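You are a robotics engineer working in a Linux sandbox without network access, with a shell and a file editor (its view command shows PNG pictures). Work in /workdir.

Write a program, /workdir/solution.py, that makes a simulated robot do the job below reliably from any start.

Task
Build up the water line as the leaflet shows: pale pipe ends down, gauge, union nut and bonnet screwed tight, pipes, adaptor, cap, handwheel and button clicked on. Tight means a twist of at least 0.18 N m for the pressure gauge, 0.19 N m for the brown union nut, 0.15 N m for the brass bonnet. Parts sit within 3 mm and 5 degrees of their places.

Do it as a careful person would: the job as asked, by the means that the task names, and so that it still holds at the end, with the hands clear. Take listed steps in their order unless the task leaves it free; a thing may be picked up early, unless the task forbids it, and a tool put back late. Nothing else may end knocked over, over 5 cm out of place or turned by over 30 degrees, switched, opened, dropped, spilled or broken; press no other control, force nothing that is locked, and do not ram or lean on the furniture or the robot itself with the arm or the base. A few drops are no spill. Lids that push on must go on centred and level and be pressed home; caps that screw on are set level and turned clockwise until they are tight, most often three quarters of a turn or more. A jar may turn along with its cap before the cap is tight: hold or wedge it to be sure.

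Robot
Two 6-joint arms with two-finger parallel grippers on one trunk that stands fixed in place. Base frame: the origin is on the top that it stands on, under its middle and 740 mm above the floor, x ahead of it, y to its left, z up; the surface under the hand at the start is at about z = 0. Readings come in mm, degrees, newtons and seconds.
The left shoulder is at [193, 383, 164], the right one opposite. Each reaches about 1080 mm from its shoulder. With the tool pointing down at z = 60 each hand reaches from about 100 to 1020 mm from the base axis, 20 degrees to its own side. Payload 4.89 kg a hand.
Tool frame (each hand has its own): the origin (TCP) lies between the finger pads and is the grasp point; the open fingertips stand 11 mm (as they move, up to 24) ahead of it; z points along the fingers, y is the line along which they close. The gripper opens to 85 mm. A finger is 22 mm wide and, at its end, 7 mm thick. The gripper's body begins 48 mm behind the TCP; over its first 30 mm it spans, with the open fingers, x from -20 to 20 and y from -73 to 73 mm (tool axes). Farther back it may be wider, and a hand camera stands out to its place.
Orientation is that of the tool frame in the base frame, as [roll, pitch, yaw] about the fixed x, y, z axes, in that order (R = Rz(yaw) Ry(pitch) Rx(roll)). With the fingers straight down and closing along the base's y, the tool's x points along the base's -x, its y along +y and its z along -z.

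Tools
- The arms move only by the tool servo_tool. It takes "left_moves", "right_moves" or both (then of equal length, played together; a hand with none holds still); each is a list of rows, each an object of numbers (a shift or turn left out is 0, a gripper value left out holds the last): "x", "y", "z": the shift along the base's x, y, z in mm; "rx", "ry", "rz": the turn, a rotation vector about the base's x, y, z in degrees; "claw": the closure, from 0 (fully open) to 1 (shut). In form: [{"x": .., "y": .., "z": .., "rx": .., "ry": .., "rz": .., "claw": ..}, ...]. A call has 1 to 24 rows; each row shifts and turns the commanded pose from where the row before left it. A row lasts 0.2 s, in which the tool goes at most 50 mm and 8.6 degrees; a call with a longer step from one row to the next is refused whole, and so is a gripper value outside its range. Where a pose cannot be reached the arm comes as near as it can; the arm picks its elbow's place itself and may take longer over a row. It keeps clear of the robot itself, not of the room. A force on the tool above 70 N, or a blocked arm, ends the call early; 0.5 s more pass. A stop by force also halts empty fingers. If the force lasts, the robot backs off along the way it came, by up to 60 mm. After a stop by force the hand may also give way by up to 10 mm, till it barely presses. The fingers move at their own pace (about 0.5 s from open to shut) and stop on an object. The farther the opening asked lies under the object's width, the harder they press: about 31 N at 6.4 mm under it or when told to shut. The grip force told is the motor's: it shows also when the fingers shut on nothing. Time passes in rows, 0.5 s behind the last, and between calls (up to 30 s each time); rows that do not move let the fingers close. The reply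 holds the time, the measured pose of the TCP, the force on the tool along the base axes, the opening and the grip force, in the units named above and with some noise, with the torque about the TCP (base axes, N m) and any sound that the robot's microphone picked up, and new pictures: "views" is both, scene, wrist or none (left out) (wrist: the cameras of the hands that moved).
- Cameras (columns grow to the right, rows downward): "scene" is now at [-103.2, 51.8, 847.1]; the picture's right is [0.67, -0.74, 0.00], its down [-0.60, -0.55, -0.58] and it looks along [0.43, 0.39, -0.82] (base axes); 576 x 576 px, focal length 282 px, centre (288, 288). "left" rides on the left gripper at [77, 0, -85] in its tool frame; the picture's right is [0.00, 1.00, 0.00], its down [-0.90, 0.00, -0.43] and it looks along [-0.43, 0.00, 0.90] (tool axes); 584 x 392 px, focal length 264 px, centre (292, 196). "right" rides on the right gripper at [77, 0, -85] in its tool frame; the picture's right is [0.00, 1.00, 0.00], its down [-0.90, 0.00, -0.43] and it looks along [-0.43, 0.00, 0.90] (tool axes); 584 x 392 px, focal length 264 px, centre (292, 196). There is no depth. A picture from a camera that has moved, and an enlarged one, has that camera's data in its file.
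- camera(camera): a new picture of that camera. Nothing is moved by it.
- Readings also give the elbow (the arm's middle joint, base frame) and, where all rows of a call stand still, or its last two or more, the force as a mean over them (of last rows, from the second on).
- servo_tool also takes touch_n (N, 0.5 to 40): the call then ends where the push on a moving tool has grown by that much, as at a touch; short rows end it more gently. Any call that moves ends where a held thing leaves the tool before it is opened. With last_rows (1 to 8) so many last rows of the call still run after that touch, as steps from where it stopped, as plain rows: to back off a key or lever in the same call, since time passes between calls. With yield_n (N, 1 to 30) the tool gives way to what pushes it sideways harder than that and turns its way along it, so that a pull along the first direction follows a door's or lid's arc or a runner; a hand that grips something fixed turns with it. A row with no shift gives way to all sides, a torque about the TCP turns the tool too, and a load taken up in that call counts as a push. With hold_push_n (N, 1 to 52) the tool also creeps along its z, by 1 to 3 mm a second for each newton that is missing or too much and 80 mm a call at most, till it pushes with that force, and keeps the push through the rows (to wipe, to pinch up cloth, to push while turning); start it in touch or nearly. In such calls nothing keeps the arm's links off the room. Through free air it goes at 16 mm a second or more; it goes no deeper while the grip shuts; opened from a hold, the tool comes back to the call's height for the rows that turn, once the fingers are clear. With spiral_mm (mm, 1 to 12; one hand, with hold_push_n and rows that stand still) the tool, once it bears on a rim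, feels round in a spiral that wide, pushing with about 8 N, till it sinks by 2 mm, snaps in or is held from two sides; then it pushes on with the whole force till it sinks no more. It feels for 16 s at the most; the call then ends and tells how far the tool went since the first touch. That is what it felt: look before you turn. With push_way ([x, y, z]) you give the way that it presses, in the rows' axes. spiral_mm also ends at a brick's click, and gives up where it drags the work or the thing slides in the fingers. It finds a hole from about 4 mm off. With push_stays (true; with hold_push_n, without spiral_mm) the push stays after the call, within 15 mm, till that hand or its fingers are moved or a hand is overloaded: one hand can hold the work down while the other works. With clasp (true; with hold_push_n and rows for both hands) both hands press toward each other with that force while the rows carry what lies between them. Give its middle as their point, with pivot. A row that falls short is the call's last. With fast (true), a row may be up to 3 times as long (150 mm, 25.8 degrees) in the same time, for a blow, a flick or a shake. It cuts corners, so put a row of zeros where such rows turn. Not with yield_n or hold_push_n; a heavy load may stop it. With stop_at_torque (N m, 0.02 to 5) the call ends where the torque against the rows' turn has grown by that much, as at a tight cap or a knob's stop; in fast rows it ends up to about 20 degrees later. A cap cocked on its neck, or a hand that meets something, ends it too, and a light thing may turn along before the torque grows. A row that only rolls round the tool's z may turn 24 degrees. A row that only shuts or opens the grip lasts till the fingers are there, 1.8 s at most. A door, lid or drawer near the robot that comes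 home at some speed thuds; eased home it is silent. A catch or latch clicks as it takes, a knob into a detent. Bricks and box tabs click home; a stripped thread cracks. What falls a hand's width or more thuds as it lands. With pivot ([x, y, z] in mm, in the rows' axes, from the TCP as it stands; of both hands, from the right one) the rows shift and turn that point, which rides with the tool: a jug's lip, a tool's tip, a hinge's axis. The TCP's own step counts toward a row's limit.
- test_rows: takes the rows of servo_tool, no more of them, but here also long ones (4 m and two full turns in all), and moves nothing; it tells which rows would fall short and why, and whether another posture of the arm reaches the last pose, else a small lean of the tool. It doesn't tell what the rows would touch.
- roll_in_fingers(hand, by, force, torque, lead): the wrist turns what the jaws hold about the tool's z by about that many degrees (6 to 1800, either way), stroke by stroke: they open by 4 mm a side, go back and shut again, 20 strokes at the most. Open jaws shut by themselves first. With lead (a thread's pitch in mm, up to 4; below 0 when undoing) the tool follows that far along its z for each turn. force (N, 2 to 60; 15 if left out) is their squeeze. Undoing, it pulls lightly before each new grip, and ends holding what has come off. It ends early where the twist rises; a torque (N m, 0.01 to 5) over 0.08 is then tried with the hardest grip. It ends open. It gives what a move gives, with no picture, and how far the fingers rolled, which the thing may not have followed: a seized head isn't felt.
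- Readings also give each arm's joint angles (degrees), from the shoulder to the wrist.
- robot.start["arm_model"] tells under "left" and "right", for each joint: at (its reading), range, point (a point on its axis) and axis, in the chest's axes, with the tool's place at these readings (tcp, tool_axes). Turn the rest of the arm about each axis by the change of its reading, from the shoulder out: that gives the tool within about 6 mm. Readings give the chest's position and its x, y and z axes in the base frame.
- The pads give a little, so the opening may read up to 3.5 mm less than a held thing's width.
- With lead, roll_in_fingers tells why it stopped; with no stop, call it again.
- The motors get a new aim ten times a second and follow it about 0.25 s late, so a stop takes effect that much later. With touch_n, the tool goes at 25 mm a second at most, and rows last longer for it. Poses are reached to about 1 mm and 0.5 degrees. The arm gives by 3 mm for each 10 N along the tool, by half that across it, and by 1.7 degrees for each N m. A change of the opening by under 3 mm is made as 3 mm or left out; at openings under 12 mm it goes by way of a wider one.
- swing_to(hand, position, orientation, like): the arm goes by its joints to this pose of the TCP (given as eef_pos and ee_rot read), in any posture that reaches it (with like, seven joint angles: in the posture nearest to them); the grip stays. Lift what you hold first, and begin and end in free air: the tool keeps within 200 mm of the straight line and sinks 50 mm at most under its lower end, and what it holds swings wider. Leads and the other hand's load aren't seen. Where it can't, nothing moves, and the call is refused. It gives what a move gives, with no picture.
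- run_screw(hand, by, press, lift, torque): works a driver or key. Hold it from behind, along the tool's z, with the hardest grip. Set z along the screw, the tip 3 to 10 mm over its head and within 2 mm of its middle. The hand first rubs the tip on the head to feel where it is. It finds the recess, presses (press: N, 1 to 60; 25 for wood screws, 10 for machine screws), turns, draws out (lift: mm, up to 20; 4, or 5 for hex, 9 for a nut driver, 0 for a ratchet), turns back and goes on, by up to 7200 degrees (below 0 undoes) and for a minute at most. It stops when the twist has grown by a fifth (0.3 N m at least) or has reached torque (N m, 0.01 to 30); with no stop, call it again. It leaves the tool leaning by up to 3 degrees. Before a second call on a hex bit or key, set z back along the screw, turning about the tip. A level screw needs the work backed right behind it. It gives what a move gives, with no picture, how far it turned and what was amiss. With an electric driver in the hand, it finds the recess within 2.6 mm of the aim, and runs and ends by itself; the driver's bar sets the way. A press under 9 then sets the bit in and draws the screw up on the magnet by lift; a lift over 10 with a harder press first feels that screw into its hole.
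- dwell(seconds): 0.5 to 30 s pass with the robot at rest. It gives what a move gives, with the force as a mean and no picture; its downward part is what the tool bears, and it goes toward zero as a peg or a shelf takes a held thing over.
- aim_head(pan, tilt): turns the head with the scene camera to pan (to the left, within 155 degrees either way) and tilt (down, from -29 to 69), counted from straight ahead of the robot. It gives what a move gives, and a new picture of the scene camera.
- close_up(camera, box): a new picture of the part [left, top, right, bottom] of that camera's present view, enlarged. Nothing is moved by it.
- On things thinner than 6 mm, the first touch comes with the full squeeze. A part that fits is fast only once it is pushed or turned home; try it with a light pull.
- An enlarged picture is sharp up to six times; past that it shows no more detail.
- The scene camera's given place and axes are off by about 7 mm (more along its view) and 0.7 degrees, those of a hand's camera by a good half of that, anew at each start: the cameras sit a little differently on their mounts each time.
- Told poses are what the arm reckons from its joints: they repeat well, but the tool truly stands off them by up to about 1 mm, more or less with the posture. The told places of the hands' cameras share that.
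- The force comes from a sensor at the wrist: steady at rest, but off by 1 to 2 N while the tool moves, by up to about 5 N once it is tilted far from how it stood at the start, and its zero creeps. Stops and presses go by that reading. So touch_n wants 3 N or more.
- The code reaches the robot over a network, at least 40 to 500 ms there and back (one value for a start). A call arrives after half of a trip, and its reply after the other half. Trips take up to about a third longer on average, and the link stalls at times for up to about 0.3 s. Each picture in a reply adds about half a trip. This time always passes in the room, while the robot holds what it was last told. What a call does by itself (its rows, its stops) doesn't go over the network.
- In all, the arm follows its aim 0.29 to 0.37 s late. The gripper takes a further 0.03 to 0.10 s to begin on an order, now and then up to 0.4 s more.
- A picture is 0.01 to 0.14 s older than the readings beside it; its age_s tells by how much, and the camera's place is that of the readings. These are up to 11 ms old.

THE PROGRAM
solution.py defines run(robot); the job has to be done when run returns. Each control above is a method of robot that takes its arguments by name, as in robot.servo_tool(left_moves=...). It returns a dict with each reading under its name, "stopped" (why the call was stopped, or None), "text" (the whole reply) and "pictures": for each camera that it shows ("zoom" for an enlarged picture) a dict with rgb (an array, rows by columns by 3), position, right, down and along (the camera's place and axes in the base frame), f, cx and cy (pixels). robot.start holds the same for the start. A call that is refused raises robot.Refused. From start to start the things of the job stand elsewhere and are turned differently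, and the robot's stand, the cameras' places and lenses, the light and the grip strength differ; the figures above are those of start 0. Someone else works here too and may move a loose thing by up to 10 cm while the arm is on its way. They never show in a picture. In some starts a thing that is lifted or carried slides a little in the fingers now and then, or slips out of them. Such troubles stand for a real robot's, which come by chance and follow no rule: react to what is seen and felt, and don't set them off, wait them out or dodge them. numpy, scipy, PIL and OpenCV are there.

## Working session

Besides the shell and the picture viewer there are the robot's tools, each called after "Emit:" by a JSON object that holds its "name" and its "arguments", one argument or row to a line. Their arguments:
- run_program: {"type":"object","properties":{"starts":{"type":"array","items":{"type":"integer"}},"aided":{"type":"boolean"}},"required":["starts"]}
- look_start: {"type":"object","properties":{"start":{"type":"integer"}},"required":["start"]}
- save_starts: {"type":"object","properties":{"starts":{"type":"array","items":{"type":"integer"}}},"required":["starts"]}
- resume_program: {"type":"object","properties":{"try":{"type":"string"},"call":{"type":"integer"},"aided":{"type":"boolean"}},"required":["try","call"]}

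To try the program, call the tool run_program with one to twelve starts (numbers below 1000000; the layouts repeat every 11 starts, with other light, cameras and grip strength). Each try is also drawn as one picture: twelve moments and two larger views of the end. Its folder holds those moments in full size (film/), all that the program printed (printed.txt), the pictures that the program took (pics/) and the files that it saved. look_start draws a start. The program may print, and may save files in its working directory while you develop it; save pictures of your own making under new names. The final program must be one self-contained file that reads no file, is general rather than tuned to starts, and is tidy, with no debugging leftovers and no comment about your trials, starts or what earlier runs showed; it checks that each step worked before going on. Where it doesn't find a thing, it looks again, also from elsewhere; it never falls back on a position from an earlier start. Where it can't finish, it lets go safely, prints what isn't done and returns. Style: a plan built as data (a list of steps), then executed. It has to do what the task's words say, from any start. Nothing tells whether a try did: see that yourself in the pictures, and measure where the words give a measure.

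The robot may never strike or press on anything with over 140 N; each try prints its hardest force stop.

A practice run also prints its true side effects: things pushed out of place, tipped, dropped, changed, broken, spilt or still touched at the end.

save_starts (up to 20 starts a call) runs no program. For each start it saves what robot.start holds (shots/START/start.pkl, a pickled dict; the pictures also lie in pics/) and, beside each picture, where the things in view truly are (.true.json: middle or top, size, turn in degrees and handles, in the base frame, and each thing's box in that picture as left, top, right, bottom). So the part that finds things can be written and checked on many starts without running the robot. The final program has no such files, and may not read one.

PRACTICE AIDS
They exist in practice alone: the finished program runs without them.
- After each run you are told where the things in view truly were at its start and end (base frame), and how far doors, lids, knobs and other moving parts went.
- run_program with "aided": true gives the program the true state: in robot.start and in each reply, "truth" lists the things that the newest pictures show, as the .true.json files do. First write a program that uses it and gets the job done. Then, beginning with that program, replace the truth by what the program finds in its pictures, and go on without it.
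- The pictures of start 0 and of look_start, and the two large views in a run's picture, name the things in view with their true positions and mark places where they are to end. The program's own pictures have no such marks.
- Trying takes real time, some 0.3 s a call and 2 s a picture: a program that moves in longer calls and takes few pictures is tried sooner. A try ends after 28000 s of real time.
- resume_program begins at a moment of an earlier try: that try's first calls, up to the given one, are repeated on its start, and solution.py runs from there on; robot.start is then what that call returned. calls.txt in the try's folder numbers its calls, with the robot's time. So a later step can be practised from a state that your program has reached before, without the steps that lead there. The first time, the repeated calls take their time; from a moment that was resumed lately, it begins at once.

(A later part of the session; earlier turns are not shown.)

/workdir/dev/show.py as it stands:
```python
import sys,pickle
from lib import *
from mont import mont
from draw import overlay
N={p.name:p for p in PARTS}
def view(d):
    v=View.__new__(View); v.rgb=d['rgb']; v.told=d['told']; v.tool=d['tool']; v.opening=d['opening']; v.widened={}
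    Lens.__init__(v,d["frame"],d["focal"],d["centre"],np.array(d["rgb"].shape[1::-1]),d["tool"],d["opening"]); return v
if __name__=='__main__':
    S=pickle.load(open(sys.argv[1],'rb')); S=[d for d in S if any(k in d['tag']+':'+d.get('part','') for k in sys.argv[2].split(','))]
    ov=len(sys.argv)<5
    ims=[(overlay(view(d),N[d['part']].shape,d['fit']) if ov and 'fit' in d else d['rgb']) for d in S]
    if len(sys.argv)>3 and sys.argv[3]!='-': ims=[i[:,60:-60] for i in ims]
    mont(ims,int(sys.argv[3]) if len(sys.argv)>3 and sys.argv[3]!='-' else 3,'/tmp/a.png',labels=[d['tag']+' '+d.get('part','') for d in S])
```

```bash
cd /workdir && cat src/75_scout.py
```

```text
# ---------------------------------------------------------------- looking and measuring

class Scout:
    """Finds things and measures them with the camera of the working hand, and moves the hands through free air."""

    NARROW = 14      # the opening at which the fingers hide least
    HIGH = 450       # the camera's height over the bench in a survey

    def __init__(self, robot):
        self.hand, self.other = Hand(robot, "left"), Hand(robot, "right")
        self.bench = Bench([self.hand.arm.shoulder, self.other.arm.shoulder])
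        self.found = []       # (rating, part, pose) of the loose parts, as last charted
        self.doubts = []      # (part, pose) that a close look did not bear out

    def change_hands(self):
        self.hand, self.other = self.other, self.hand
        self.bench.idle = self.other.arm.body([self.other.joints], self.other.opening)[0]

    @contextmanager
    def other_hand(self):
        """Makes the idle hand the working one for a while."""
        self.change_hands()
        try:
            yield self.hand
        finally:
            self.change_hands()

    def planner(self, without=()):
        return Planner(self.hand.arm, self.bench, without)

    def go(self, frame, load=None, opening=None):
        """Brings the hand to a pose by a clear way; the fingers go to an opening at the end where that is safer."""
        hand = self.hand
        if opening is not None and opening < hand.opening:
            hand.grip(opening)
        goal = hand.arm.joints([frame])[0]
        way = self.planner().way(hand.joints, goal, hand.opening, load) if np.isfinite(goal[0]) else None
        if way is None:
            raise Trouble("there is no clear way for the arm")
        hand.travel(way, 45 if load is None else 30)
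        if opening is not None and opening > hand.opening + 1:
            hand.grip(opening)

    def back_off(self):
        """Draws the empty hand back along its fingers till it is clear of everything."""
        hand = self.hand
        tools = hand.pose @ np.array([along(-back) for back in range(0, 100, 15)])
        joints = hand.arm.joints(tools)
        clear = self.planner().clear(joints, hand.opening, 6, under=30) | ~np.isfinite(np.roll(joints[:, 0], -1))
        if not clear[0]:
            hand.grip(hand.opening + 6)
            with suppress(Shortfall):
                hand.follow([tools[clear.argmax() or -1]], 12, rest=1)

    def park(self):
        """Takes the hand high up and out to its own side."""
        base = self.hand.arm.shoulder
        tools = sites([[base[0] + 240, base[1] + out * np.sign(base[1]), Bench.TALLEST + 90, 0] for out in (340, 150)])
        tools = tools @ FINGERS_DOWN
        self.go(tools[np.isfinite(self.planner().rate(tools[:, None], self.hand.opening)).argmax()])

    def visit(self, target, slope, distance, headings):
        """Turns the camera on a target, at a slope from straight down, along the first heading that is free."""
        hand, planner = self.hand, self.planner()
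        eyes = np.array([apply(pose(target) @ spin(heading) @ pitch(-slope), distance * UP) for heading in headings])
        tools = np.array([hand.facing(eye, target, heading) for eye, heading in zip(eyes, headings)])
        costs = planner.rate(tools[:, None], hand.opening) + 4 * np.arange(len(tools))
        costs[~planner.in_sight(eyes, hand.arm.joints(tools), target, 35) | (costs > 100)] = np.inf
        if np.isfinite(costs.min()):
            self.go(tools[costs.argmin()])
        return np.isfinite(costs.min())

    def panorama(self):
        """A painted view of the bench; the first of each camera tells it the bench's hue."""
        hand, view = self.hand, self.hand.panorama()
        if hand.tone is None:
            hand.tone = view.find_tone(lattice(np.arange(160, 490, 8), np.arange(-720, 720, 8), [0]))
        view.paint(hand.tone)
        return view

    def begin(self):
        """Finds the manifold, takes the arm that stands before it as the working one, and charts the bench."""
        for hand in (self.hand, self.other):
            hand.settle(along(max(0, Bench.TALLEST + 70 - hand.pose[2, 3])) @ hand.pose)
            hand.grip(self.NARROW)
        for _ in range(2):
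            self.change_hands()
            self.park()
        for ahead in (280, 280, 400, 400):
            below = self.hand.arm.shoulder * [1, 1, 0] + [ahead, 0, 0]
            self.go(self.hand.facing(below + (self.HIGH + 30) * UP, below, 0))
            view = self.panorama()
            rating, guess = find_manifold(view)
            if rating > 0.25 and guess[1, 3] * below[1] > 0:
                break
            self.park()
            self.change_hands()
        else:
            raise Trouble("the manifold is not to be seen")
        guess = locate(Rims, [view], guess, [10, 10, 5, 0, 0, 3], [16, 16, 6, 0, 0, 5], tolerance=1.3)[0]
        self.bench.manifold = along(-guess[2, 3]) @ guess
        views = [view] + self.survey(10, self.bench.manifold[:3, 3])
        self.calibrate(views, 14)
        self.bench.others = Chart(self.bench, views).others(self.bench.built())
        self.calibrate(views + self.view_ports(), 4)
        self.chart(views)

    def survey(self, count, middle, focus=None):
        """Views from high up that show each place round a middle, and most of all a focus, from several sides."""
        hand = self.hand
        hand.grip(self.NARROW)
        marks = lattice(np.arange(40, 641, 60), middle[1] + np.arange(-480, 481, 60), [10])
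        weights = np.ones(len(marks)) if focus is None else 1 + 8 * np.exp(-(norm(marks - focus) / 90) ** 2)
        eyes = lattice(np.arange(140, 641, 100), middle[1] + np.arange(-500, 501, 100), [self.HIGH])
        tools = np.array([hand.facing(eye, (eye + lean_in * (middle - eye)) * [1, 1, 0], heading)
                          for eye in eyes for lean_in in (0, 0.4) for heading in range(0, 360, 45)])
        tools = tools[self.planner().rate(tools[:, None], hand.opening) < 15]
        joints, lenses = hand.arm.joints(tools), [hand.lens(tool) for tool in tools]
        sights = np.array([lens.eye - marks for lens in lenses])
        lines = marks + np.linspace(0.1, 0.9, 7)[:, None, None] * sights[:, None]
        hidden = hand.arm.covers(joints, lines.reshape(len(tools), -1, 3)).reshape(lines.shape[:3]).any(1)
        worth = np.array([lens.sees(marks) for lens in lenses]) * ~hidden * (self.HIGH / norm(sights)) ** 3
        chosen = []
        for _ in range(count):
            chosen.append((worth @ weights).argmax())
            alike = np.minimum(1, norm(unit(sights) - unit(sights[chosen[-1]])) / 0.6)
            worth = worth * (1 - np.minimum(1, 1.5 * worth[chosen[-1]] ** 0.25) * (1 - 0.7 * alike))
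        views = []
        while chosen:
            nearest = min(chosen, key=lambda index: np.abs(joints[index] - hand.joints) @ Planner.EFFORT)
            chosen.remove(nearest)
            self.go(tools[nearest])
            views.append(self.panorama())
        return views

    def view_ports(self):
        """Close views of the ports' rims from several sides."""
        views = []
        for heading, slope, distance in ((0, 10, 260), (90, 40, 200), (150, 10, 230), (-90, 40, 200),
                                         (-150, 20, 200), (0, 5, 170)):
            if self.visit(apply(self.bench.manifold, Port.middle), slope, distance, heading + np.array([0, 15, -15, 30, -30])):
                views += [self.hand.look(apply(self.bench.port(port), port.middle), 34) for port in PORTS]
        return views

    def calibrate(self, views, error):
        """Works out how the camera sits and where the manifold stands, from views of its rims that may be so far off."""
        hand, bench = self.hand, self.bench
        mount, manifold, values = hand.mount, bench.manifold, np.zeros(10)

        def adopt(values):
            hand.mount, bench.manifold = mount @ pose(values[:3], values[3:6]), manifold @ pose(values[6:9], values[9] * UP)
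            bench.level = bench.manifold[2, 3]
            for view in views:
                view.frame = view.told @ hand.mount

        def residuals(values):
            adopt(values)
            misfits = [view.misfit(apply(bench.manifold, points), *match) for view, points, match in seen]
            return np.concatenate(misfits + [values[:3] / 5, 2 * values[3:6], [bench.level]])

        for reach, distance in ((error, 1.5), (4, 1.5), (0, 1), (0, 0.6), (0, 0.6)):
            seen = []
            for view in views:
                edges, found = visible_edges(Rims, bench.manifold, view), bench.manifold
                if len(edges[0]) > 50:
                    if reach:
                        found = locate(Rims, [view], found, [20, 20, 0, 0, 0, 0], [reach, reach, 0, 0, 0, 0],
                                       view.frame, tolerance=0.8)[0]
                    seen.append((view, edges[0], view.match(*placed(found, edges), distance)))
            fit = least_squares(residuals, values, loss="soft_l1", f_scale=distance / 3)
            values = fit.x
            adopt(values)
        if np.median(np.abs(fit.fun)) > 0.4:
            raise Trouble("the manifold's ports can't be made out")

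    def chart(self, views, anew=True):
        """Reads where the loose parts rest and how tall all else is: anew, or to add to what is known."""
        bench, chart = self.bench, Chart(self.bench, views)
        offers = [offer for part in PARTS if part not in bench.fitted for offer in chart.offers(part, self.doubts)]
        self.found = assign(offers if anew else offers + self.found)
        bench.places = {part: bench.places[part] for part in bench.fitted}
        bench.places |= {part: frame for _, part, frame in self.found}
        bench.others = np.minimum(chart.others(bench.built() | bench.covered(6)), Bench.TALLEST if anew else bench.others)

    def seek(self, part, focus):
        """Charts the bench anew, best round a focus; if a part doesn't show clearly, also farther to the sides."""
        middle = self.bench.manifold[:3, 3]
        self.chart(self.survey(11, middle, focus))
        for aside in (-1, 1):
            if not any(found is part and rating > 0.33 for rating, found, _ in self.found):
                self.chart(self.survey(8, middle + [0, 450 * aside * np.sign(middle[1]), 0]), anew=False)

    def chart_approach(self):
        """Adds to the chart how tall things are between the manifold and the arm that stands aside from it."""
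        bench = self.bench
        views = self.survey(6, bench.manifold[:3, 3] * [1, 0.5, 1] + self.hand.arm.shoulder * [0, 0.5, 0])
        bench.others = np.minimum(bench.others, Chart(bench, views).others(bench.built()))

    def measure(self, part):
        """Measures a part from close by, near where the chart has it, and corrects the chart."""
        bench, shape, charted = self.bench, part.shape, self.bench.places[part]
        middle = apply(charted, shape.middle)
        view = self.hand.look(middle, shape.reach + 21)
        if middle[2] > bench.level + 52:
            frame, support = locate(shape, [view], charted, [1, 1, 2, 2, 2, 0], [3, 3, 0, 0, 0, 0], others=bench.solids(part))
        else:
            view.paint(self.hand.tone)
            spots = middle[:2] + steps([18, 18], 3)
            likely = likely_rests(view.likeness, shape, np.c_[spots, np.full(len(spots), bench.ground([middle[:2]])[0, 2])], 1)
            fits = []
            for rating, guess in likely:
                if rating >= 0.6 * likely[0][0]:
                    lies = 0 < round(lean(guess)) < 180
                    frame, support = locate(shape, [view], guess, [5, 5, 0, 0, 0, 8 * lies], [3, 3, 0, 0, 0, 5 * lies])
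                    fits.append((support + rating + 0.06 * (abs(lean(frame) - lean(charted)) < 10), rating, frame, support))
            _, rating, frame, support = max(fits, key=lambda fit: fit[0])
            support *= rating > 0.2
        if support < 0.5:
            self.doubts.append((part, charted))
            raise Trouble(f"the {part.name} is not where it was")
        bench.places[part] = spun_like(frame, charted) if abs(frame[2, 2]) > 0.9 else frame

    def in_hand(self, part, held, width):
        """How a part truly sits in the fingers, in which it may have slid or swung, unless they hide it."""
        hand, shape, tool = self.hand, part.shape, self.hand.pose
        view = hand.look(apply(tool @ held, shape.middle), shape.reach + 12)
        if len(visible_edges(shape, tool @ held, view)[0]) < 35:
            return held
        squashed = tool @ np.diag([1, hand.opening / width if part.soft else 1, 1, 1])
        centred, sideways = pose((0, -apply(held, shape.middle)[1], 0)) @ held, abs(tool[2, 0])
        frame, support = locate(shape, [view], squashed @ centred, [0.5 + 2.5 * sideways, 0.4, 3, 0.3, 0.7, 0.3],
                                [6 + 8 * sideways, 1, 14, 0, 25, 0], tool)
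        if support < 0.45:
            raise Trouble(f"the {part.name} can't be made out in the fingers")
        frame = invert(squashed) @ frame
        return pose(frame[:3, 3], Rotation.from_matrix(frame[:3, :3]).as_rotvec(degrees=True))

    def receiver(self, guide, held):
        """Where the top of a port or of a fitted part truly stands, seen past a held (shape, pose)."""
        bench = self.bench
        model, frame = (guide, bench.port(guide)) if guide in PORTS else (guide.shape, bench.places[guide])
        view = self.hand.look(apply(frame, guide.shape.height * UP), 28)
        found, support = locate(model, [view], frame, [1, 1, 0, 0, 0, 0], [3, 3, 0, 0, 0, 0], others=[held] + bench.solids(guide))
        return (found if support > 0.5 else frame)[:2, 3]

    def on_line(self, part, guess, doubt, headings=(90, -90, 120, -120, 60, -60, 0, 30, -30, 150, -150)):
        """A part's pose on the line, from two sides, and the share of its edges found; doubt is in mm and degrees."""
        middle, views = apply(guess, part.shape.middle), []
        for slope, headings in ((30, (0, 30, -30, 60, -60, 150, -150)), (60, headings)):
            if self.visit(middle, slope, 190, headings):
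                views.append(self.hand.look(middle, part.shape.reach + 6 + doubt))
        if not views:
            raise Trouble(f"the {part.name} can't be looked at")
        return locate(part.shape, views, guess, [1, 1, 4, 2, 2, 0], [2, 2, doubt, doubt, doubt, 0], others=self.bench.solids(part))
```

```bash
cd /workdir && cat src/80_carry.py
```

```text
# ---------------------------------------------------------------- taking and carrying

class Porter:
    """Takes parts off the bench, carries them and stands them up."""

    CRAMPED = 50      # the cost of a take that leaves hardly any room
    DRAG = 26         # how far a part is drawn at a time

    def __init__(self, scout):
        self.scout, self.bench = scout, scout.bench
        self.part = self.grip = self.held = None      # what is in the fingers, and its pose in the tool frame

    @property
    def hand(self):
        return self.scout.hand

    @property
    def frame(self):
        """The pose of the held part."""
        return self.hand.pose @ self.held

    def takes(self, part, grips, turns=None):
        """The clear ways to take a part where it rests, cheapest first: (cost, grip, turn about the part's axis)."""
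        frame, planner = self.bench.places[part], self.scout.planner([part])
        turns = np.arange(0, 360, 15 if abs(frame[2, 2]) > 0.9 else 180) if turns is None else turns
        turned = frame @ np.array([spin(turn) for turn in turns])
        backs = np.array([along(-back) for back in (0, 15, 40, STANDOFF)])
        found = []
        for width in {grip.width for grip in grips}:
            options = [(grip, turn, tool) for grip in grips if grip.width == width
                       for turn, tool in zip(turns, turned @ grip.frame) if slant(tool) < STEEPEST]
            if options:
                tools = np.array([tool for _, _, tool in options])[:, None]
                stops = np.concatenate([along(12) @ tools, tools @ backs], 1)
                costs = planner.rate(stops, width + PLAY, self.hand.joints)
                found += [(cost + grip.cost, grip, turn) for cost, (grip, turn, _) in zip(costs, options)]
        return sorted((take for take in found if np.isfinite(take[0])), key=lambda take: take[0])

    def any_takes(self, part):
        """The same for grips at any slant; where room is scarce, finer turns and the part's ends are tried too."""
        takes = self.takes(part, slanted_grips(part))
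        if takes and takes[0][0] < self.CRAMPED:
            return takes
        return self.takes(part, slanted_grips(part) + end_grips(part), np.arange(0, 360, 5))

    def effort(self, part):
        """The cost of the easiest way to take a part."""
        takes = self.takes(part, [fitting_grip(part)]) if lean(self.bench.places[part]) < 20 else []
        takes = takes or self.any_takes(part)
        return takes[0][0] if takes else np.inf

    def take(self, part, grip, turn):
        """Looks at the part from close by and grips it; doesn't if that look shows that the grip won't do."""
        hand, scout, places = self.hand, self.scout, self.bench.places
        planned, middle = places[part] @ spin(turn) @ grip.frame, apply(places[part], part.shape.middle)
        sight = unit(middle - apply(planned @ along(-STANDOFF), CAMERA))
        if sight[2] < -0.45 or not scout.visit(middle, 25, 190, range(0, 360, 30)):
            scout.go(planned @ along(-STANDOFF), opening=grip.width + PLAY)
        scout.measure(part)
        tool = places[part] @ spin(turn) @ grip.frame
        if norm(difference(planned, tool)[3:]) > 15 or not self.takes(part, [grip], [turn]):
            return False
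        scout.go(tool @ along(10 - STANDOFF), opening=grip.width + PLAY)
        if hand.follow([tool], 5, rest=1, touch_n=7):
            raise Trouble(f"the fingers met something at the {part.name}")
        hand.grip(grip.width - part.squeeze)
        if not hand.holds(grip.width):
            raise Trouble(f"the fingers missed the {part.name}")
        self.part, self.grip, self.held = part, grip, invert(hand.pose) @ places.pop(part) @ spin(turn)
        return True

    def lift(self):
        """Lifts what is held straight up, as far as is clear."""
        hand, rises = self.hand, np.arange(10, 61, 10)
        tools = np.array([along(rise) @ hand.aim for rise in rises])
        clear = self.scout.planner().clear(hand.arm.joints(tools), hand.opening, 2)
        with suppress(Shortfall):
            if hand.follow([tools[0]], 4, touch_n=8):
                self.let_go()
                raise Trouble("what was gripped is fast")
            hand.settle(tools[max(0, np.cumprod(clear).sum() - 1)], 12)

    def carry(self, targets, rises):
        """Brings the part over the best of these poses of it; the hand must be clear at each rise over that pose."""
        def rate(targets):
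            stops = np.array([along(rise) for rise in rises]) @ (targets @ invert(self.held))[:, None]
            costs = self.scout.planner().rate(stops, self.grip.width + PLAY, self.hand.joints)
            if not np.isfinite(costs.min()):
                raise Trouble(f"there is no room for the hand with the {self.part.name}")
            return targets[costs.argmin()]

        self.lift()
        for _ in range(3):
            target, expected = rate(targets), self.held
            self.scout.go(along(rises[-1]) @ target @ invert(self.held), apply(self.held, self.part.shape.skin(6)))
            self.held = self.scout.in_hand(self.part, self.held, self.grip.width)
            change = difference(expected, self.held)
            if norm(change[:3]) < 4 and norm(change[3:]) < 3:
                return target
        raise Trouble(f"the {self.part.name} doesn't stay put in the fingers")

    def let_go(self):
        """Opens the fingers and draws them back."""
        self.bench.places[self.part] = self.frame
        self.hand.grip(self.grip.width + PLAY)
        self.part = None
        with suppress(Shortfall):
            self.hand.follow([self.hand.aim @ along(-50)], 12, rest=1)

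    def set_down(self, target, righting):
        """Lowers the held part to a pose on the bench, till it touches, or to one just over it, and lets go."""
        hand, part = self.hand, self.part
        tool = target @ invert(self.held)
        hand.settle(along(25) @ tool, 15)
        if not hand.follow([along(0 if righting.drop else 4) @ tool], 4, rest=1, touch_n=4) and not righting.drop:
            hand.press(10, 3)
        if self.frame[2, 3] > target[2, 3] + 5:
            raise Trouble(f"the {part.name} met something over its spot")
        self.let_go()
        self.bench.places[part] = target @ invert(righting.release) @ part.shape.resting(righting.rest)

    def put_away(self):
        """Lays what is held on a free spot, however it sits in the fingers."""
        hand, part = self.hand, self.part
        self.lift()
        load, start = apply(self.held, part.shape.skin(6)), hand.pose
        lowest = min(lowest_of_hand(start, self.grip.width + PLAY), apply(start, load)[:, 2].min())
        shifts = [[*spot, self.bench.level - lowest, heading]
                  for spot in self.free_spots(part, start[:2, 3]) for heading in range(0, 360, 30)]
        tools = sites(np.reshape(shifts, (-1, 4))) @ pose(-start[:3, 3] * [1, 1, 0]) @ start
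        stops = np.stack([along(4) @ tools, tools @ along(-50), along(50) @ tools], 1)
        costs = self.scout.planner().rate(stops, self.grip.width + PLAY, hand.joints)
        if np.isfinite(costs).any():
            self.scout.go(stops[costs.argmin(), -1], load)
            start = stops[costs.argmin(), -1]
            lowest = self.bench.level + 50
        with suppress(Shortfall):
            hand.follow([along(self.bench.level - lowest - 10) @ start], 3, touch_n=3)
        self.let_go()

    def free_spots(self, part, near):
        """Some places for a part near another, with room to take it from above even when the line is finished."""
        planner, grip = Planner(self.hand.arm, self.bench, [part], finished=True), fitting_grip(part)
        spots = self.bench.cells[::5, ::5].reshape(-1, 2)
        offset = spots - self.hand.arm.shoulder[:2]
        spots = spots[(norm(offset) > 260) & (norm(offset) < 600) & (offset[:, 0] > 60)]
        room = sum(planner.top(spots, radius) < self.bench.level + 3 for radius in (40, 50, 60, 72))
        cost = np.where(room > 0, norm(spots - near) - 50 * room, np.inf)
        chosen = []
        while len(chosen) < 12 and np.isfinite(cost.min()):
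            spot = spots[cost.argmin()]
            tools = sites([[*spot, self.bench.level, heading] for heading in range(0, 360, 30)]) @ grip.frame
            easy = np.sum(planner.rate(tools[:, None], grip.width + PLAY) < 15) > 2
            chosen += [spot] * int(easy)
            cost[norm(spots - spot) < (50 + 10 * len(chosen) if easy else 25)] = np.inf
        return chosen

    def plan_standing(self, part, takes):
        """A righting, a take for it, and poses on free spots to which it brings the part; or else a plain move."""
        shape, now = part.shape, part.shape.settles[round(lean(self.bench.places[part]))]
        spots = self.free_spots(part, self.bench.places[part][:2, 3])
        rows = [[*spot, self.bench.level, heading] for spot in spots for heading in range(0, 360, 30)]
        stands, planner = sites(np.reshape(rows, (-1, 4))), self.scout.planner([part])

        def rate(frame, grip):
            tools = stands @ frame @ grip.frame
            stops = np.stack([tools, tools @ along(-35), tools @ along(-STANDOFF), along(30) @ tools], 1)
            return planner.rate(stops, grip.width + PLAY) + np.arange(len(stands)) / 6

        for righting in rightings(part, now)[:10] + [Righting(0, shape.resting(now), 0, now)]:
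            onward = rate(shape.resting(righting.rest), rightings(part, righting.rest)[0].grip) if righting.rest else 0
            sound = ((cost, grip, turn, side) for cost, grip, turn in takes for side in (0, 180)
                     if above_bench(righting.release @ spin(side) @ grip.frame, grip, 0, righting.drop))
            plans = []
            for cost, grip, turn, side in islice(sound, 40):
                costs = rate(righting.release @ spin(side), grip) + onward
                if np.isfinite(costs).any():
                    turned = Grip(spin(side) @ grip.frame, grip.width)
                    plans.append((cost + costs.min(), turned, turn - side, stands[costs < costs.min() + 12]))
            if plans:
                return righting, *min(plans, key=lambda plan: plan[0])[1:]
        raise Trouble(f"the {part.name} can't be gripped where it lies")

    def stand(self, part):
        """Stands a part up on a free spot, or brings it a step nearer to that."""
        takes = self.any_takes(part)
        if not takes:
            return self.drag(part)
        righting, grip, turn, stands = self.plan_standing(part, takes)
        if self.take(part, grip, turn):
            self.set_down(self.carry(stands @ righting.release, (1, 40)), righting)

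    def plan_dragging(self, part):
        """Where the shut fingertips can press on a part's top, and a free shift from there toward open room."""
        planner, skin = self.scout.planner([part]), apply(self.bench.places[part], part.skin)
        shifts = self.DRAG * sites(lattice([0], [0], [0], np.arange(0, 360, 15)))[:, :3, 0]
        path = skin[::5] + np.linspace(0.2, 1, 5)[:, None, None, None] * shifts[:, None]
        blocked = np.mean(planner.top(path, 0) > np.maximum(path[..., 2] + 2, planner.top(skin[::5], 0)), (0, 2))
        crowding = np.mean([planner.top(skin.mean(0) + shifts, part.shape.radius + gap) for gap in range(4, 60, 8)], 0)
        top = skin[skin[:, 2] > skin[:, 2].max() - 1]
        tools = np.array([spin(heading) @ FINGERS_DOWN @ pose(turn=turn)
                          for heading in range(0, 360, 15) for turn in steps([40, 40, 0], 20)])
        tips = apply_all(tools, pad_points(0))
        tools[:, :3, 3] = -np.mean(tips, 1, where=tips[..., 2:] < tips[..., 2:].min(1, keepdims=True) + 1)
        for shift in shifts[np.argsort(crowding + 5000 * blocked)][:8]:
            for lead in (0, 1):
                pressing = pose(top[norm(top - skin.mean(0) - lead * shift).argmin()]) @ tools
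                stops = np.array([pose(shift), np.eye(4), pose(shift + 25 * UP), along(25)]) @ pressing[:, None]
                costs = planner.rate(stops, 0, self.hand.joints) + np.array([slant(tool) for tool in tools])
                if np.isfinite(costs.min()):
                    return pressing[costs.argmin()], shift
        raise Trouble(f"the {part.name} can't be reached where it lies")

    def drag(self, part):
        """Draws a part out of a place where it can't be gripped."""
        hand, scout, places = self.hand, self.scout, self.bench.places
        hand.grip(scout.NARROW)
        if scout.visit(apply(places[part], part.shape.middle), 20, 230, range(0, 360, 30)):
            scout.measure(part)
        tool, shift = self.plan_dragging(part)
        scout.go(along(25) @ tool, opening=0)
        hand.press(32, 3)
        hand.servo([np.r_[shift / 8, 0, 0, 0]] * 8, hold_push_n=3, push_way=[0, 0, -1])
        hand.settle(along(25) @ hand.pose, 8)
        places[part] = pose(0.8 * shift) @ places[part]

    def fetch(self, part):
        """Takes a part in its fitting grip; where it can't be, it is first stood up on a free spot."""
        for _ in range(8):
            takes = self.takes(part, [fitting_grip(part)]) if lean(self.bench.places[part]) < 20 else []
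            if takes and self.take(part, *takes[0][1:]):
                return
            if not takes:
                self.stand(part)
        raise Trouble(f"the {part.name} can't be stood up")
```

```bash
cd /workdir && cat src/85_fit.py src/90_plan.py dev/d0.py dev/d1.py
```

```text
# ---------------------------------------------------------------- fitting

class Fitter:
    """Carries out the steps of the plan."""

    ATTEMPTS = 8
    SPARE_TWIST = 1.8      # how many times the asked twist a thread is given

    def __init__(self, scout):
        self.scout, self.bench, self.porter = scout, scout.bench, Porter(scout)
        self.snaps = 0

    @property
    def hand(self):
        return self.scout.hand

    @property
    def height(self):
        """How high the held part is over the bench."""
        return self.porter.frame[2, 3] - self.bench.level

    def seat(self, step):
        return self.bench.port(step.port) @ along(step.seat)

    def walled_in(self, plan):
        """The steps whose parts will be much harder to take than now, once the line has grown."""
        bench, charted, efforts = self.bench, self.bench.places, {}
        bench.places = dict(charted)
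        for step in plan:
            efforts[step] = self.porter.effort(step.part) if step.part in charted else 0
            bench.places[step.part] = self.seat(step)
        bench.places = charted
        return [step for step, effort in efforts.items()
                if effort > Porter.CRAMPED and self.porter.effort(step.part) < effort - 20]

    def persist(self, step, action):
        """Does something with a step's part; after a trouble it frees the hand, looks again and starts over."""
        for attempt in range(self.ATTEMPTS):
            try:
                if attempt:
                    self.recover(step)
                if step.part not in self.bench.places:
                    raise Trouble(f"the {step.part.name} is not to be seen")
                return action(step)
            except Trouble as trouble:
                self.report(trouble)
        raise Trouble(f"the {step.part.name} would not go on")

    @staticmethod
    def report(trouble):
        print(f"Looking again, as {trouble}.")

    def make_room(self, plan):
        """Moves the parts that would be walled in to free spots."""
        for _ in plan:
            steps = self.walled_in(plan)
            if not steps:
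                return
            self.persist(steps[0], lambda step: self.porter.stand(step.part))

    def fit(self, step):
        if step.joint == "screw" and self.entered(step, self.bench.places[step.part]):
            self.regrip(step)
        else:
            self.bring(step)
        getattr(self, step.joint)(step)
        self.check(step)

    def entered(self, step, frame):
        """Whether a part in this pose has gone into its joint."""
        local = invert(self.bench.port(step.port)) @ frame
        return norm(local[:2, 3]) < 4 and lean(local) < 8 and step.seat - 6 < local[2, 3] < step.meets + 2

    def bring(self, step):
        """Fetches the part, lines it up by sight and lowers it into its joint, feeling for the way where it catches."""
        hand, porter, level = self.hand, self.porter, self.bench.level
        porter.fetch(step.part)
        guide = step.guides[0]
        top = guide.shape.height + (self.bench.places[guide][2, 3] - level if guide in PARTS else 0)
        port = self.bench.port(step.port)
        turns = np.arange(0, 360, 15)
        if step.joint == "screw":
            turns = max(self.stretches(step, self.seat(step) @ invert(porter.held)), key=len)
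        target = porter.carry(np.array([port @ spin(turn) for turn in turns]), (step.seat, top + 60))
        axes = [self.scout.receiver(guide, (step.part.shape, porter.frame)) for guide in step.guides]
        entry, end = (pose((*(axis - port[:2, 3]), 0)) @ target @ invert(porter.held) for axis in (axes[0], axes[-1]))
        self.snaps = hand.snaps
        if hand.follow([along(top + 6) @ entry], 5, rest=1, touch_n=5):
            raise Trouble(f"the {step.part.name} met something over its place")
        hand.aim = hand.pose
        way = [(top + 3, entry), (min(top, step.meets + 12), entry), (min(top, step.meets + 5), end), (step.meets - 5, end)]
        hand.follow([along(height) @ tool for height, tool in way], 1.0, rest=1, touch_n=4)
        for leeway in (2, 3, 4, 4):
            if self.height < step.meets + leeway:
                return
            hand.servo([np.zeros(6)] * 2, hold_push_n=6, spiral_mm=3)
            hand.follow([along(0.5) @ hand.aim], rest=1)
            if self.height > step.meets:
                hand.press(self.height - step.meets + 4, 5)
        raise Trouble(f"the {step.part.name} doesn't find its way in")

    def set(self, step):
        if self.height > step.seat + 1:
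            self.hand.press(self.height - step.seat + 3, 9)
        self.porter.let_go()

    def click(self, step):
        """Pushes the part till it snaps; if the grip is too weak for that, the fingertips press on its top."""
        hand, part = self.hand, step.part
        if hand.snaps == self.snaps:
            hand.press(self.height - step.seat + 9, 22)
        held = self.porter.held
        self.porter.let_go()
        if hand.snaps == self.snaps:
            corners = part.shape.corners
            opening = max(0, 2 * corners[corners[:, 1] > part.shape.height - 0.7, 0].max() - 10)
            above = along(part.shape.height + fingertips(opening) + 8) @ FINGERS_DOWN
            tool = spun_like(pose((*(hand.pose @ held)[:2, 3], self.bench.level + step.meets)) @ above, hand.pose)
            hand.grip(opening)
            hand.settle(tool, 12)
            hand.press(step.meets - step.seat + 24, 34)
            hand.settle(along(40) @ tool, 12)

    def screw(self, step):
        """Turns the part till it is tight; what it screws onto is held for the last of it, if that might turn along."""
        thread = 360 * (step.meets - step.seat) / step.lead
        if step.steadied is None:
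            return self.wind(step, 1.6 * thread, self.SPARE_TWIST * step.twist)
        self.wind(step, 1.1 * thread)
        with self.steadying(step):
            self.regrip(step)
            self.wind(step, 0.7 * thread, self.SPARE_TWIST * step.twist)

    def stretches(self, step, tool):
        """The stretches of turn about the port's axis, from this pose, over which the open hand stays clear."""
        angles, centre = np.arange(-360, 361, 15), self.bench.port(step.port)[:3, 3]
        joints = self.hand.arm.joints([about(centre, angle) @ tool for angle in angles])
        clear = self.scout.planner([step.part]).clear(joints, step.part.bands[0][2] + PLAY, 4)
        return np.split(angles[clear], 1 + np.flatnonzero((np.diff(angles[clear]) > 15) | (np.abs(np.diff(joints[clear, 5])) > 40)))

    def regrip(self, step):
        """Grips a part that is on its thread, where the hand has most room to turn it."""
        part, grip = step.part, fitting_grip(step.part)
        self.bench.places[part] = pose(self.bench.places[part][:3, 3])
        turns = max(self.stretches(step, self.bench.places[part] @ grip.frame), key=len)
        takes = self.porter.takes(part, [grip], turns) if len(turns) else []
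        if not takes or not self.porter.take(part, *takes[0][1:]):
            raise Trouble(f"there is no room to turn the {part.name}")

    def wind(self, step, limit, twist=None):
        """Turns the held part clockwise, stroke by stroke, up to a twist (or till it is snug), and lets go."""
        hand, porter = self.hand, self.porter
        centre, start, travel = porter.frame[:3, 3], hand.pose, max(0, self.height - step.seat)
        room = next((turns for turns in self.stretches(step, along(-travel) @ start) if 0 in turns), [0])
        low = max(room[0], min(0, room[-1] - 120), -120)
        high = min(room[-1], low + 120)
        if high - low < 30:
            raise Trouble(f"there is no room to turn the {step.part.name}")
        at, turned, snug_at, idle = 0.0, 0.0, -np.inf, hand.twist(centre)
        while turned < limit:
            if at < low + 4:
                hand.grip(porter.grip.width + PLAY)
                height = start[2, 3] - min(travel, step.lead * turned / 360)
                hand.follow([pose((*centre[:2], height)) @ spin(high) @ pose(-start[:3, 3]) @ start], rest=1)
                at, idle, hand.aim = high, hand.twist(centre), hand.pose
                hand.grip(0)
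            gentle, before = turned < snug_at + 24, hand.pose
            angles = np.array([-3]) if gentle else np.linspace(0, low - at, int((at - low) / 8.2) + 2)[1:]
            stopped = hand.follow([along(step.lead * angle / 360) @ about(centre, angle) @ hand.aim for angle in angles],
                                  rest=1, **({} if gentle else {"stop_at_torque": 0.1}))
            change, load = difference(before, hand.pose), hand.twist(centre) - idle
            at, turned = at + change[5], turned - min(change[5], -1)
            if gentle and load > (twist or 0.07):
                break
            if stopped or load > 0.05:
                snug_at = turned
            elif change[5] < -40:
                centre[:2] = before[:2, 3] + np.linalg.solve(np.eye(2) - spin(change[5])[:2, :2], change[:2])
        porter.let_go()
        if twist and turned >= limit:
            raise Trouble(f"the {step.part.name} doesn't get tight")

    def holding_pose(self, step):
        """Where the hand can hold the steadied part from the side and leave the other one room to turn."""
        hand, bench, turner, (low, high, width) = self.hand, self.bench, self.scout.other.arm, step.steadied.bands[0]
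        column = [part for part, frame in bench.places.items() if norm(frame[:2, 3] - self.seat(step)[:2, 3]) < 6]
        middle = pose(apply(bench.places[step.steadied], (0.6 * low + 0.4 * high) * UP))
        tools = np.array([middle @ spin(heading) @ FINGERS_DOWN @ pitch(side * angle) @ along(11 - fingertips(width))
                          for heading, side, angle in lattice(np.arange(0, 360, 4), [-1, 1], np.arange(54, 91, 3))])
        stops = tools[:, None] @ np.array([along(-back) for back in (0, 30, 60)])
        costs = self.scout.planner(column).rate(stops, width + PLAY, hand.joints)
        grip = fitting_grip(step.part)
        turning = turner.joints([self.seat(step) @ spin(turn) @ grip.frame for turn in range(0, 360, 15)])
        turning = turner.body(turning[np.isfinite(turning[:, 0])], grip.width + PLAY)
        for index in np.flatnonzero(np.isfinite(costs)):
            free = np.sum(gaps(turning, hand.arm.body(hand.arm.joints(tools[[index]]), width)[0]) > 6)
            costs[index] -= 6 * min(free, 16) if free > 4 else -np.inf
        if not np.isfinite(costs.min()):
            raise Trouble(f"there is no room to hold the {step.steadied.name}")
        return tools[costs.argmin()]

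    @contextmanager
    def steadying(self, step):
        """Has the other hand hold the steadied part meanwhile."""
        scout, width = self.scout, step.steadied.bands[0][2]
        self.hand.settle(along(50) @ self.hand.pose)
        try:
            with scout.other_hand() as holder:
                scout.chart_approach()
                tool = self.holding_pose(step)
                scout.go(tool @ along(-60), opening=width + PLAY)
                if holder.follow([tool], 4, rest=1, touch_n=7):
                    raise Trouble(f"the fingers met something at the {step.steadied.name}")
                for opening in (width + 4, 0):
                    holder.grip(opening)
                    holder.follow([holder.pose], rest=1)
                if not holder.holds(width):
                    raise Trouble(f"the fingers missed the {step.steadied.name}")
            yield
        finally:
            self.free_hand(step)
            with scout.other_hand() as holder:
                holder.grip(width + PLAY)
                scout.back_off()
                scout.park()

    def check(self, step):
        """Looks whether the part sits in its place."""
        seat = self.seat(step)
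        frame, support = self.scout.on_line(step.part, seat, 6)
        miss = apply(invert(seat), frame[:3, 3])
        if support < 0.45 or norm(miss) > 2.8 or lean(frame) > 4.5:
            raise Trouble(f"the {step.part.name} doesn't sit in its place")
        self.bench.places[step.part] = seat
        self.bench.fitted.append(step.part)

    def free_hand(self, step):
        """Lets go of what is held, in its joint or else on a free spot, and draws the hand back from where it is."""
        hand, porter = self.hand, self.porter
        hand.servo([np.zeros(6)])
        if porter.part is not None and self.entered(step, porter.frame) and step.joint != "set":
            porter.let_go()
        elif porter.part is not None and hand.holds(porter.grip.width):
            porter.put_away()
        else:
            porter.part = None
            self.scout.back_off()

    def recover(self, step):
        """Frees the hand and finds the part again, on the line or on the bench."""
        scout, bench, part, seat = self.scout, self.bench, step.part, self.seat(step)
        last = self.porter.frame if self.porter.part is not None else bench.places.get(part)
        self.free_hand(step)
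        last = bench.places.get(part, last)
        if last is not None and norm(last[:2, 3] - seat[:2, 3]) < 25:
            bench.places[part] = along(10) @ seat
            frame, support = scout.on_line(part, along(11) @ seat, 13)
            if support > 0.6 and frame[2, 3] > seat[2, 3] - 3:
                bench.places[part] = frame
                return
        scout.seek(part, None if last is None else last[:3, 3] * [1, 1, 0])


# ---------------------------------------------------------------- the plan

@dataclass(frozen=True)
class Step:
    part: Part
    joint: str            # "set", "click" or "screw"
    port: Port
    guides: tuple         # what it is lined up with, as it comes down
    meets: float          # the part's height over the bench where its joint begins to resist
    seat: float           # and where it is home
    lead: float = 0       # of a thread
    twist: float = 0      # that counts as tight, in N m
    steadied: Part = None


PLAN = (
    Step(JUMPER, "set", VALVE, (VALVE,), meets=54.0, seat=54.0),
    Step(GASKET, "set", UNION, (UNION,), meets=66.0, seat=63.3),
    Step(LONG_PIPE, "click", TEE, (TEE,), meets=53.5, seat=52.3),
    Step(BONNET, "screw", VALVE, (JUMPER, VALVE), meets=66.3, seat=61.3, lead=1.8, twist=0.15),
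    Step(TAIL, "set", UNION, (GASKET,), meets=72.0, seat=69.2),
    Step(ADAPTOR, "click", TEE, (LONG_PIPE,), meets=132.0, seat=119.0),
    Step(DOME, "set", VALVE, (BONNET,), meets=64.0, seat=64.0),
    Step(NUT, "screw", UNION, (TAIL,), meets=67.9, seat=60.5, lead=2.5, twist=0.19),
    Step(STRAINER, "set", TEE, (ADAPTOR,), meets=152.0, seat=150.0),
    Step(GAUGE, "screw", TEE, (STRAINER,), meets=159.2, seat=153.2, lead=2.1, twist=0.18, steadied=ADAPTOR),
    Step(HANDWHEEL, "click", VALVE, (BONNET,), meets=106.0, seat=104.2),
    Step(SHORT_PIPE, "click", UNION, (TAIL,), meets=87.5, seat=86.2),
    Step(BUTTON, "click", VALVE, (HANDWHEEL,), meets=123.0, seat=122.0),
    Step(CAP, "click", UNION, (SHORT_PIPE,), meets=121.5, seat=120.2),
)


def run(robot):
    scout = Scout(robot)
    fitter, step = Fitter(scout), PLAN[0]
    try:
        scout.begin()
        fitter.make_room(PLAN)
        for step in PLAN:
            fitter.persist(step, fitter.fit)
    except Trouble as trouble:
        print(f"Stopped: {trouble}.")
    for action in (lambda: fitter.free_hand(step), scout.park):
        try:
            action()
        except Trouble as trouble:
            print(f"The hand may not be clear: {trouble}.")
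    left = [step.part.name for step in PLAN if step.part not in scout.bench.fitted]
    print(f"Not done: {', '.join(left)}." if left else "The water line is built.")
# ---- development wrapper: logs, keeps pictures, compares with the truth
import pickle,time,traceback,os
np.set_printoptions(suppress=True,precision=2,linewidth=200)
LOG=open('log.txt','w'); SHOTS=[]; CUR={}
def say(*a): print(f"{CUR.get('clock',0):.0f}",*a,file=LOG,flush=True)
def dump(v,**k): return dict(rgb=v.rgb,told=v.told,frame=v.frame,focal=v.focal,centre=v.centre,tool=v.tool,opening=v.opening,**k)
class Log:
    def __init__(s,r): s.r=r; s.start=r.start; s.Refused=r.Refused; s.f=open('moves.txt','w'); s.n=0
    def __getattr__(s,n):
        def call(**k):
            r=getattr(s.r,n)(**k); s.n+=1; CUR['clock']=r.get('clock',CUR.get('clock',0)); CUR['call']=s.n
            if 'truth' in r: CUR['truth']=list({t['name']:t for t in CUR.get('truth',[])+r['truth']}.values())
            if n=='servo_tool':
                side='left' if 'left_moves' in k else 'right'; rows=k[side+'_moves']
                tot=[round(sum(w.get(a,0) for w in rows),1) for a in ('x','y','z','rx','ry','rz')]
                ex=[l for l in r['text'].split('\n') if l and not l.startswith(('left_','right_','chest','clock','left joints','right joints','head','stops so far'))]
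                ex=[l for l in ex if 'as much as was asked' not in l]
                p=CUR.get('porter'); P=''
                if p and p.part is not None and p.hand.side==side:
                    T=pose(r[side+'_eef_pos'],Rotation.from_euler('xyz',r[side+'_ee_rot'],degrees=True).as_rotvec(degrees=True)); P=(invert(p.bench.manifold)@T@p.held)[:3,3].round(1)
                print(s.n,r['clock'],side[0],len(rows),tot,round(85*(1-rows[0]['claw']),1) if 'claw' in rows[0] else '',{a:b for a,b in k.items() if 'moves' not in a} or '','->',r[side+'_eef_pos'],'P',P,'F',r[side+'_ft_force'],'M',r[side+'_moment'][2],'w',r[side+'_width'],r[side+'_grasp_force'],'STOP' if r['stopped'] else '',ex or '',file=s.f,flush=True)
                if ex and any(w in ' '.join(ex) for w in('leant','thud','crack','left the','blocked','above 70','reach')): say('  !!',s.n,ex)
            return r
        return call
_locate=locate
def locate(model,views,guess,*a,**k):
    f,sup=_locate(model,views,guess,*a,**k); who=sys._getframe(1).f_code.co_name
    if who in('measure','in_hand','receiver','on_line'):
        part=next((p.name for p in PARTS if p.shape is model),'port'); c=apply(f,model.middle); t=next((t for t in CUR.get('truth',[]) if t['name']==part),None)
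        d=c-apply(guess,model.middle)
        if who=='in_hand': d=d@views[0].tool[:3,:3]
        say(' ',who,part,'sup %.2f'%sup,'d',d.round(1),'lean %.1f'%lean(f),*(('| err',(c-t['centre']).round(0)[:2],'foot',t['foot_top_z'][0],'tilt',t['tilt']) if t else ()))
        for v in views: SHOTS.append(dump(v,tag=who,part=part,fit=f,guess=guess,sup=sup,clock=CUR['clock']))
    return f,sup
import sys
def wrap(cls,name,before=None,after=None):
    old=getattr(cls,name)
    def new(s,*a,**k):
        if before: before(s,*a,**k)
        r=old(s,*a,**k)
        if after: after(s,r,*a,**k)
        return r
    setattr(cls,name,new)
def state(sc): 
    b=sc.bench
    return dict(side=sc.hand.side,tone=sc.hand.tone,mount=sc.hand.mount,manifold=b.manifold,level=b.level,others=b.others,idle=b.idle,joints=sc.hand.joints,places={p.name:f for p,f in b.places.items()},fitted=[p.name for p in b.fitted],call=CUR['call'],start={k:v for k,v in CUR['start'].items() if k!='pictures'})
STATES=[]
def before_do(s,step):
    CUR['porter']=s.porter; say('STEP',step.part.name,'call',CUR['call']); STATES.append(state(s.scout))
wrap(Fitter,'fit',before_do)
def rec(trouble): say('TROUBLE',repr(trouble)[:110],'call',CUR['call'],[f.name for f in traceback.extract_tb(trouble.__traceback__) if f.name not in('new','persist','<genexpr>')]); print('Looking again, as',str(trouble)[:70])
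Fitter.report=staticmethod(rec)
wrap(Fitter,'recover',lambda s,step:STATES.append(state(s.scout)))
wrap(Porter,'take',after=lambda s,r,part,grip,turn:say('  take',r,'slant %.0f'%slant(s.hand.pose),'w',s.hand.opening,s.hand.read('grasp_force')))
wrap(Fitter,'bring',after=lambda s,r,step:say('  in at %.1f (meets %.1f)'%(s.height,step.meets),'snaps',s.hand.snaps-s.snaps))
wrap(Fitter,'click',after=lambda s,r,step:say('  snaps',s.hand.snaps-s.snaps))
wrap(Porter,'plan_standing',after=lambda s,r,part,takes:say('  righting lean %.0f -> %.0f drop %.0f rest %d w %.0f'%(lean(s.bench.places[part]),lean(r[0].release),r[0].drop,r[0].rest,r[1].width)))
wrap(Porter,'plan_dragging',after=lambda s,r,part:say('  drag',r[1],'slant %.0f'%slant(r[0])))
wrap(Porter,'stand',lambda s,part:(CUR.update(porter=s),say(' stand',part.name)))
wrap(Fitter,'holding_pose',after=lambda s,r,step:say('  holder z',r[:3,2],'slant %.0f'%slant(r)))
wrap(Scout,'chart_approach',after=lambda s,r:STATES.append(state(s)))
_twist=Hand.twist
SURV=[]
def charted(s,r,views,anew=True):
    b=s.bench; say(' chart',{p.name.split()[-1]:(*apply(f,p.shape.middle)[:2].round().astype(int).tolist(),round(lean(f)),round(q,2)) for q,p,f in s.found},'\n   missing',[p.name for p in PARTS if p not in b.places])
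    n=len(SURV); SURV.append(0); pickle.dump(dict(state(s),shots=[dict(dump(v,side=s.hand.side,tag=''),rgb=cv2.imencode('.jpg',v.rgb,[1,97,cv2.IMWRITE_JPEG_SAMPLING_FACTOR,cv2.IMWRITE_JPEG_SAMPLING_FACTOR_444])[1]) for v in views]),open(f'survey{n}.pkl','wb'))
wrap(Scout,'chart',after=charted)
_run=run
def run(robot):
    CUR['start']=robot.start; t=time.process_time()
    try: _run(Log(robot))
    finally:
        for d in SHOTS: d['rgb']=cv2.imencode('.jpg',d['rgb'],[1,95,cv2.IMWRITE_JPEG_SAMPLING_FACTOR,cv2.IMWRITE_JPEG_SAMPLING_FACTOR_444])[1]
        pickle.dump(SHOTS,open('shots.pkl','wb')); pickle.dump(STATES,open('states.pkl','wb')); say('cpu',round(time.process_time()-t))
# ---- stress: lets each part slip once at a random moment of its carrying
RNG=np.random.default_rng(int(time.time()*1000)%100000); ARM={}
_get=Log.__getattr__
def getattr_(s,n):
    call=_get(s,n)
    if n!='servo_tool': return call
    def servo(**k):
        p=CUR.get('porter'); names=[f.name for f in traceback.extract_stack()]
        phase='travel' if 'carry' in names and 'go' in names else 'lift' if 'lift' in names and 'settle' in names else 'over' if k.get('touch_n')==5 and 'bring' in names and 'press' not in names else None
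        if p and p.part is not None and phase and ARM.get(p.part.name)==phase and 'put_away' not in names and (phase=='over' or 'stand' not in names or RNG.random()<.5):
            ARM.pop(p.part.name); key=p.hand.side+'_moves'; rows=k[key]; i=RNG.integers(len(rows)) if phase!='over' else RNG.integers(len(rows)//2)
            rows=[dict(r) for r in rows[:i+1]]+[dict(x=0)]*3; rows[i]['claw']=max(0,1-(p.hand.opening+7)/85); k.pop('touch_n',None)
            r=call(**{**k,key:rows}); t=next((t for t in r.get('truth',CUR.get('truth',[])) if t['name']==p.part.name),None)
            say('  SLIP',p.part.name,phase,'tcp',np.round(r[p.hand.side+'_eef_pos']))
            return dict(r,stopped='the held thing left the tool')
        return call(**k)
    return servo
Log.__getattr__=getattr_
def _run(robot):
    for st in PLAN: ARM[st.part.name]=RNG.choice(['lift','travel','travel','travel','over','over'])
    scout=Scout(robot); fitter=Fitter(scout); scout.begin(); fitter.make_room(PLAN); lost=[]
    for step in PLAN:
        if step.port in lost: continue
        try: fitter.persist(step,fitter.fit)
        except Trouble as t:
            say('GAVE UP',step.part.name); lost.append(step.port); print('gave up',step.part.name)
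            try: fitter.free_hand(step)
            except Trouble: pass
    scout.park()
Fitter.ATTEMPTS=5
Fitter.report=staticmethod(lambda t:say('TROUBLE',repr(t)[:110],'call',CUR['call'],[f.name for f in traceback.extract_tb(t.__traceback__) if f.name not in('new','persist','<genexpr>')]))
_seek=Scout.seek
def seek(s,part,focus):
    _seek(s,part,focus); t=next((t for t in CUR.get('truth',[]) if t['name']==part.name),None)
    say('  SEEK',part.name,[(apply(f,p.shape.middle).round(),round(lean(f)),round(q,2)) for q,p,f in s.found if p is part],'TRUE',t and (t['centre'],t['tilt'],t['foot_top_z']))
Scout.seek=seek
```

```bash
cd /workdir/dev && ls . ../runs | tr '\n' ' ' && cat sh.py ed.py sum.sh st.py && grep -h "measure" ../runs/03[2-5]*/log.txt | awk '{for(i=1;i<=NF;i++) if($i=="sup") print int($(i+1)*10)/10}' | sort | uniq -c
```

```text
.: build.sh cal0.py col.npy d0.py d1.py draw.py drop.py dry.py e1.py e2.py e3.py e4.py ed.py f1.py f2.py f3.py f4.py f5.py fake.py fitself.py fitself2.py g1.py g10.py g2.py g3.py g4.py g5.py g6.py g7.py g8.py g9.py grid.py gt.pkl hm.py kin0.py lay.pkl lay.py lib.py mont.py mount5.npy q.py refine.py s1.py s2.py s3.py sh.py shapes.py show.py st.py sum.sh t1.py t2.py t3.py t4.py t5.py v0.py v1.py v10.py v11.py v2.py v3.py v4.py v5.py v6.py v7.py v8.py v9.py x0.py x1.py  ../runs: 002_start1 003_start1 004_start5 005_start5 006_start5 007_start5 008_start5 009_start5 010_start5 011_start5 012_start5 013_start5 014_start5 015_start5 016_start5 017_start5 018_start5 019_start5 020_start5 021_start5 022_start5 023_start5 024_start5 025_start0 025_start1 026_start0 027_start0 028_start1 028_start10 028_start2 028_start3 028_start4 028_start5 028_start6 028_start7 028_start8 028_start9 029_start0 030_start0 030_start8 031_start5 031_start8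 032_start0 032_start1 032_start5 032_start8 033_start0 033_start5 033_start8 034_start13 034_start14 034_start15 034_start17 035_start10 035_start2 035_start7 035_start9 "sh.py run keys [clock_lo clock_hi] [raw]"
from show import *
S=pickle.load(open(f'/workdir/runs/{sys.argv[1]}/shots.pkl','rb')); lo,hi=(float(sys.argv[3]),float(sys.argv[4])) if len(sys.argv)>4 else (0,1e9)
S=[dict(d,rgb=cv2.imdecode(d['rgb'],1)) for d in S if any(k in d['tag']+':'+d['part'] for k in sys.argv[2].split(',')) and lo<=d['clock']<=hi]
ims=[(overlay(view(d),N[d['part']].shape,d['fit']) if len(sys.argv)<6 and d['part'] in N else d['rgb']) for d in S]
ims=[cv2.resize(np.ascontiguousarray(i[:,70:-70]),None,fx=.7,fy=.7,interpolation=cv2.INTER_AREA) for i in ims]
mont(ims,min(4,len(ims)),'/tmp/a.png',labels=['%s %.0f %.2f'%(d['tag'],d['clock'],d['sup']) for d in S])
def sub(f,a,b,n=1):
    f='/workdir/src/'+f; s=open(f).read(); assert s.count(a)>=1,(f,a); open(f,'w').write(s.replace(a,b) if n==0 else s.replace(a,b,n))
def block(f,a,b,new):
    "replaces from a up to (not including) b; b None = to the end"
    f='/workdir/src/'+f; s=open(f).read(); i=s.index(a); j=len(s) if b is None else s.index(b,i); open(f,'w').write(s[:i]+new+s[j:])
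#!/bin/bash
# short account of a stress run
grep -E "SLIP|SEEK|TROUBLE|GAVE|!!|drag|righting lean (18|17|1[0-2]|[3-8][0-9])" /workdir/runs/$1/log.txt | grep -v "held thing left the tool')" | sed -e "s/array//g; s/Trouble//; s/'//g; s/  */ /g" | cut -c1-${2:-170}
"restores a saved state on the kinematic fake robot"
from fake import *
class Refused(Exception): pass
Fake.Refused=Refused
BY={p.name:p for p in PARTS}
def restore(S):
    st=dict(S['start'],pictures=pickle.load(open('/workdir/shots/0/start.pkl','rb'))['pictures'])
    r=Fake(pickle.load(open('/workdir/shots/0/start.pkl','rb'))); s=Scout(r)
    for h in (s.hand,s.other): h.settle(along(350-h.pose[2,3])@h.pose); h.grip(14)
    for _ in range(2): s.change_hands(); s.park()
    if s.hand.side!=S['side']: s.change_hands()
    b=s.bench; b.manifold=S['manifold']; b.level=S['level']; b.others=S['others']; b.places={BY[n]:f for n,f in S['places'].items()}; b.fitted=[BY[n] for n in S['fitted']]
    s.hand.mount=S['mount']; s.hand.tone=S['tone']; r.put(s.hand.side,s.hand.arm.tool([S['joints']])[0]); s.hand.reading=r.r; s.hand.aim=s.hand.pose
    return r,s
      3 0.1
     40 0.2
    136 0.3
    113 0.4
     62 0.5
     36 0.6
     88 0.7
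    121 0.8
    180 0.9
      6 1
```

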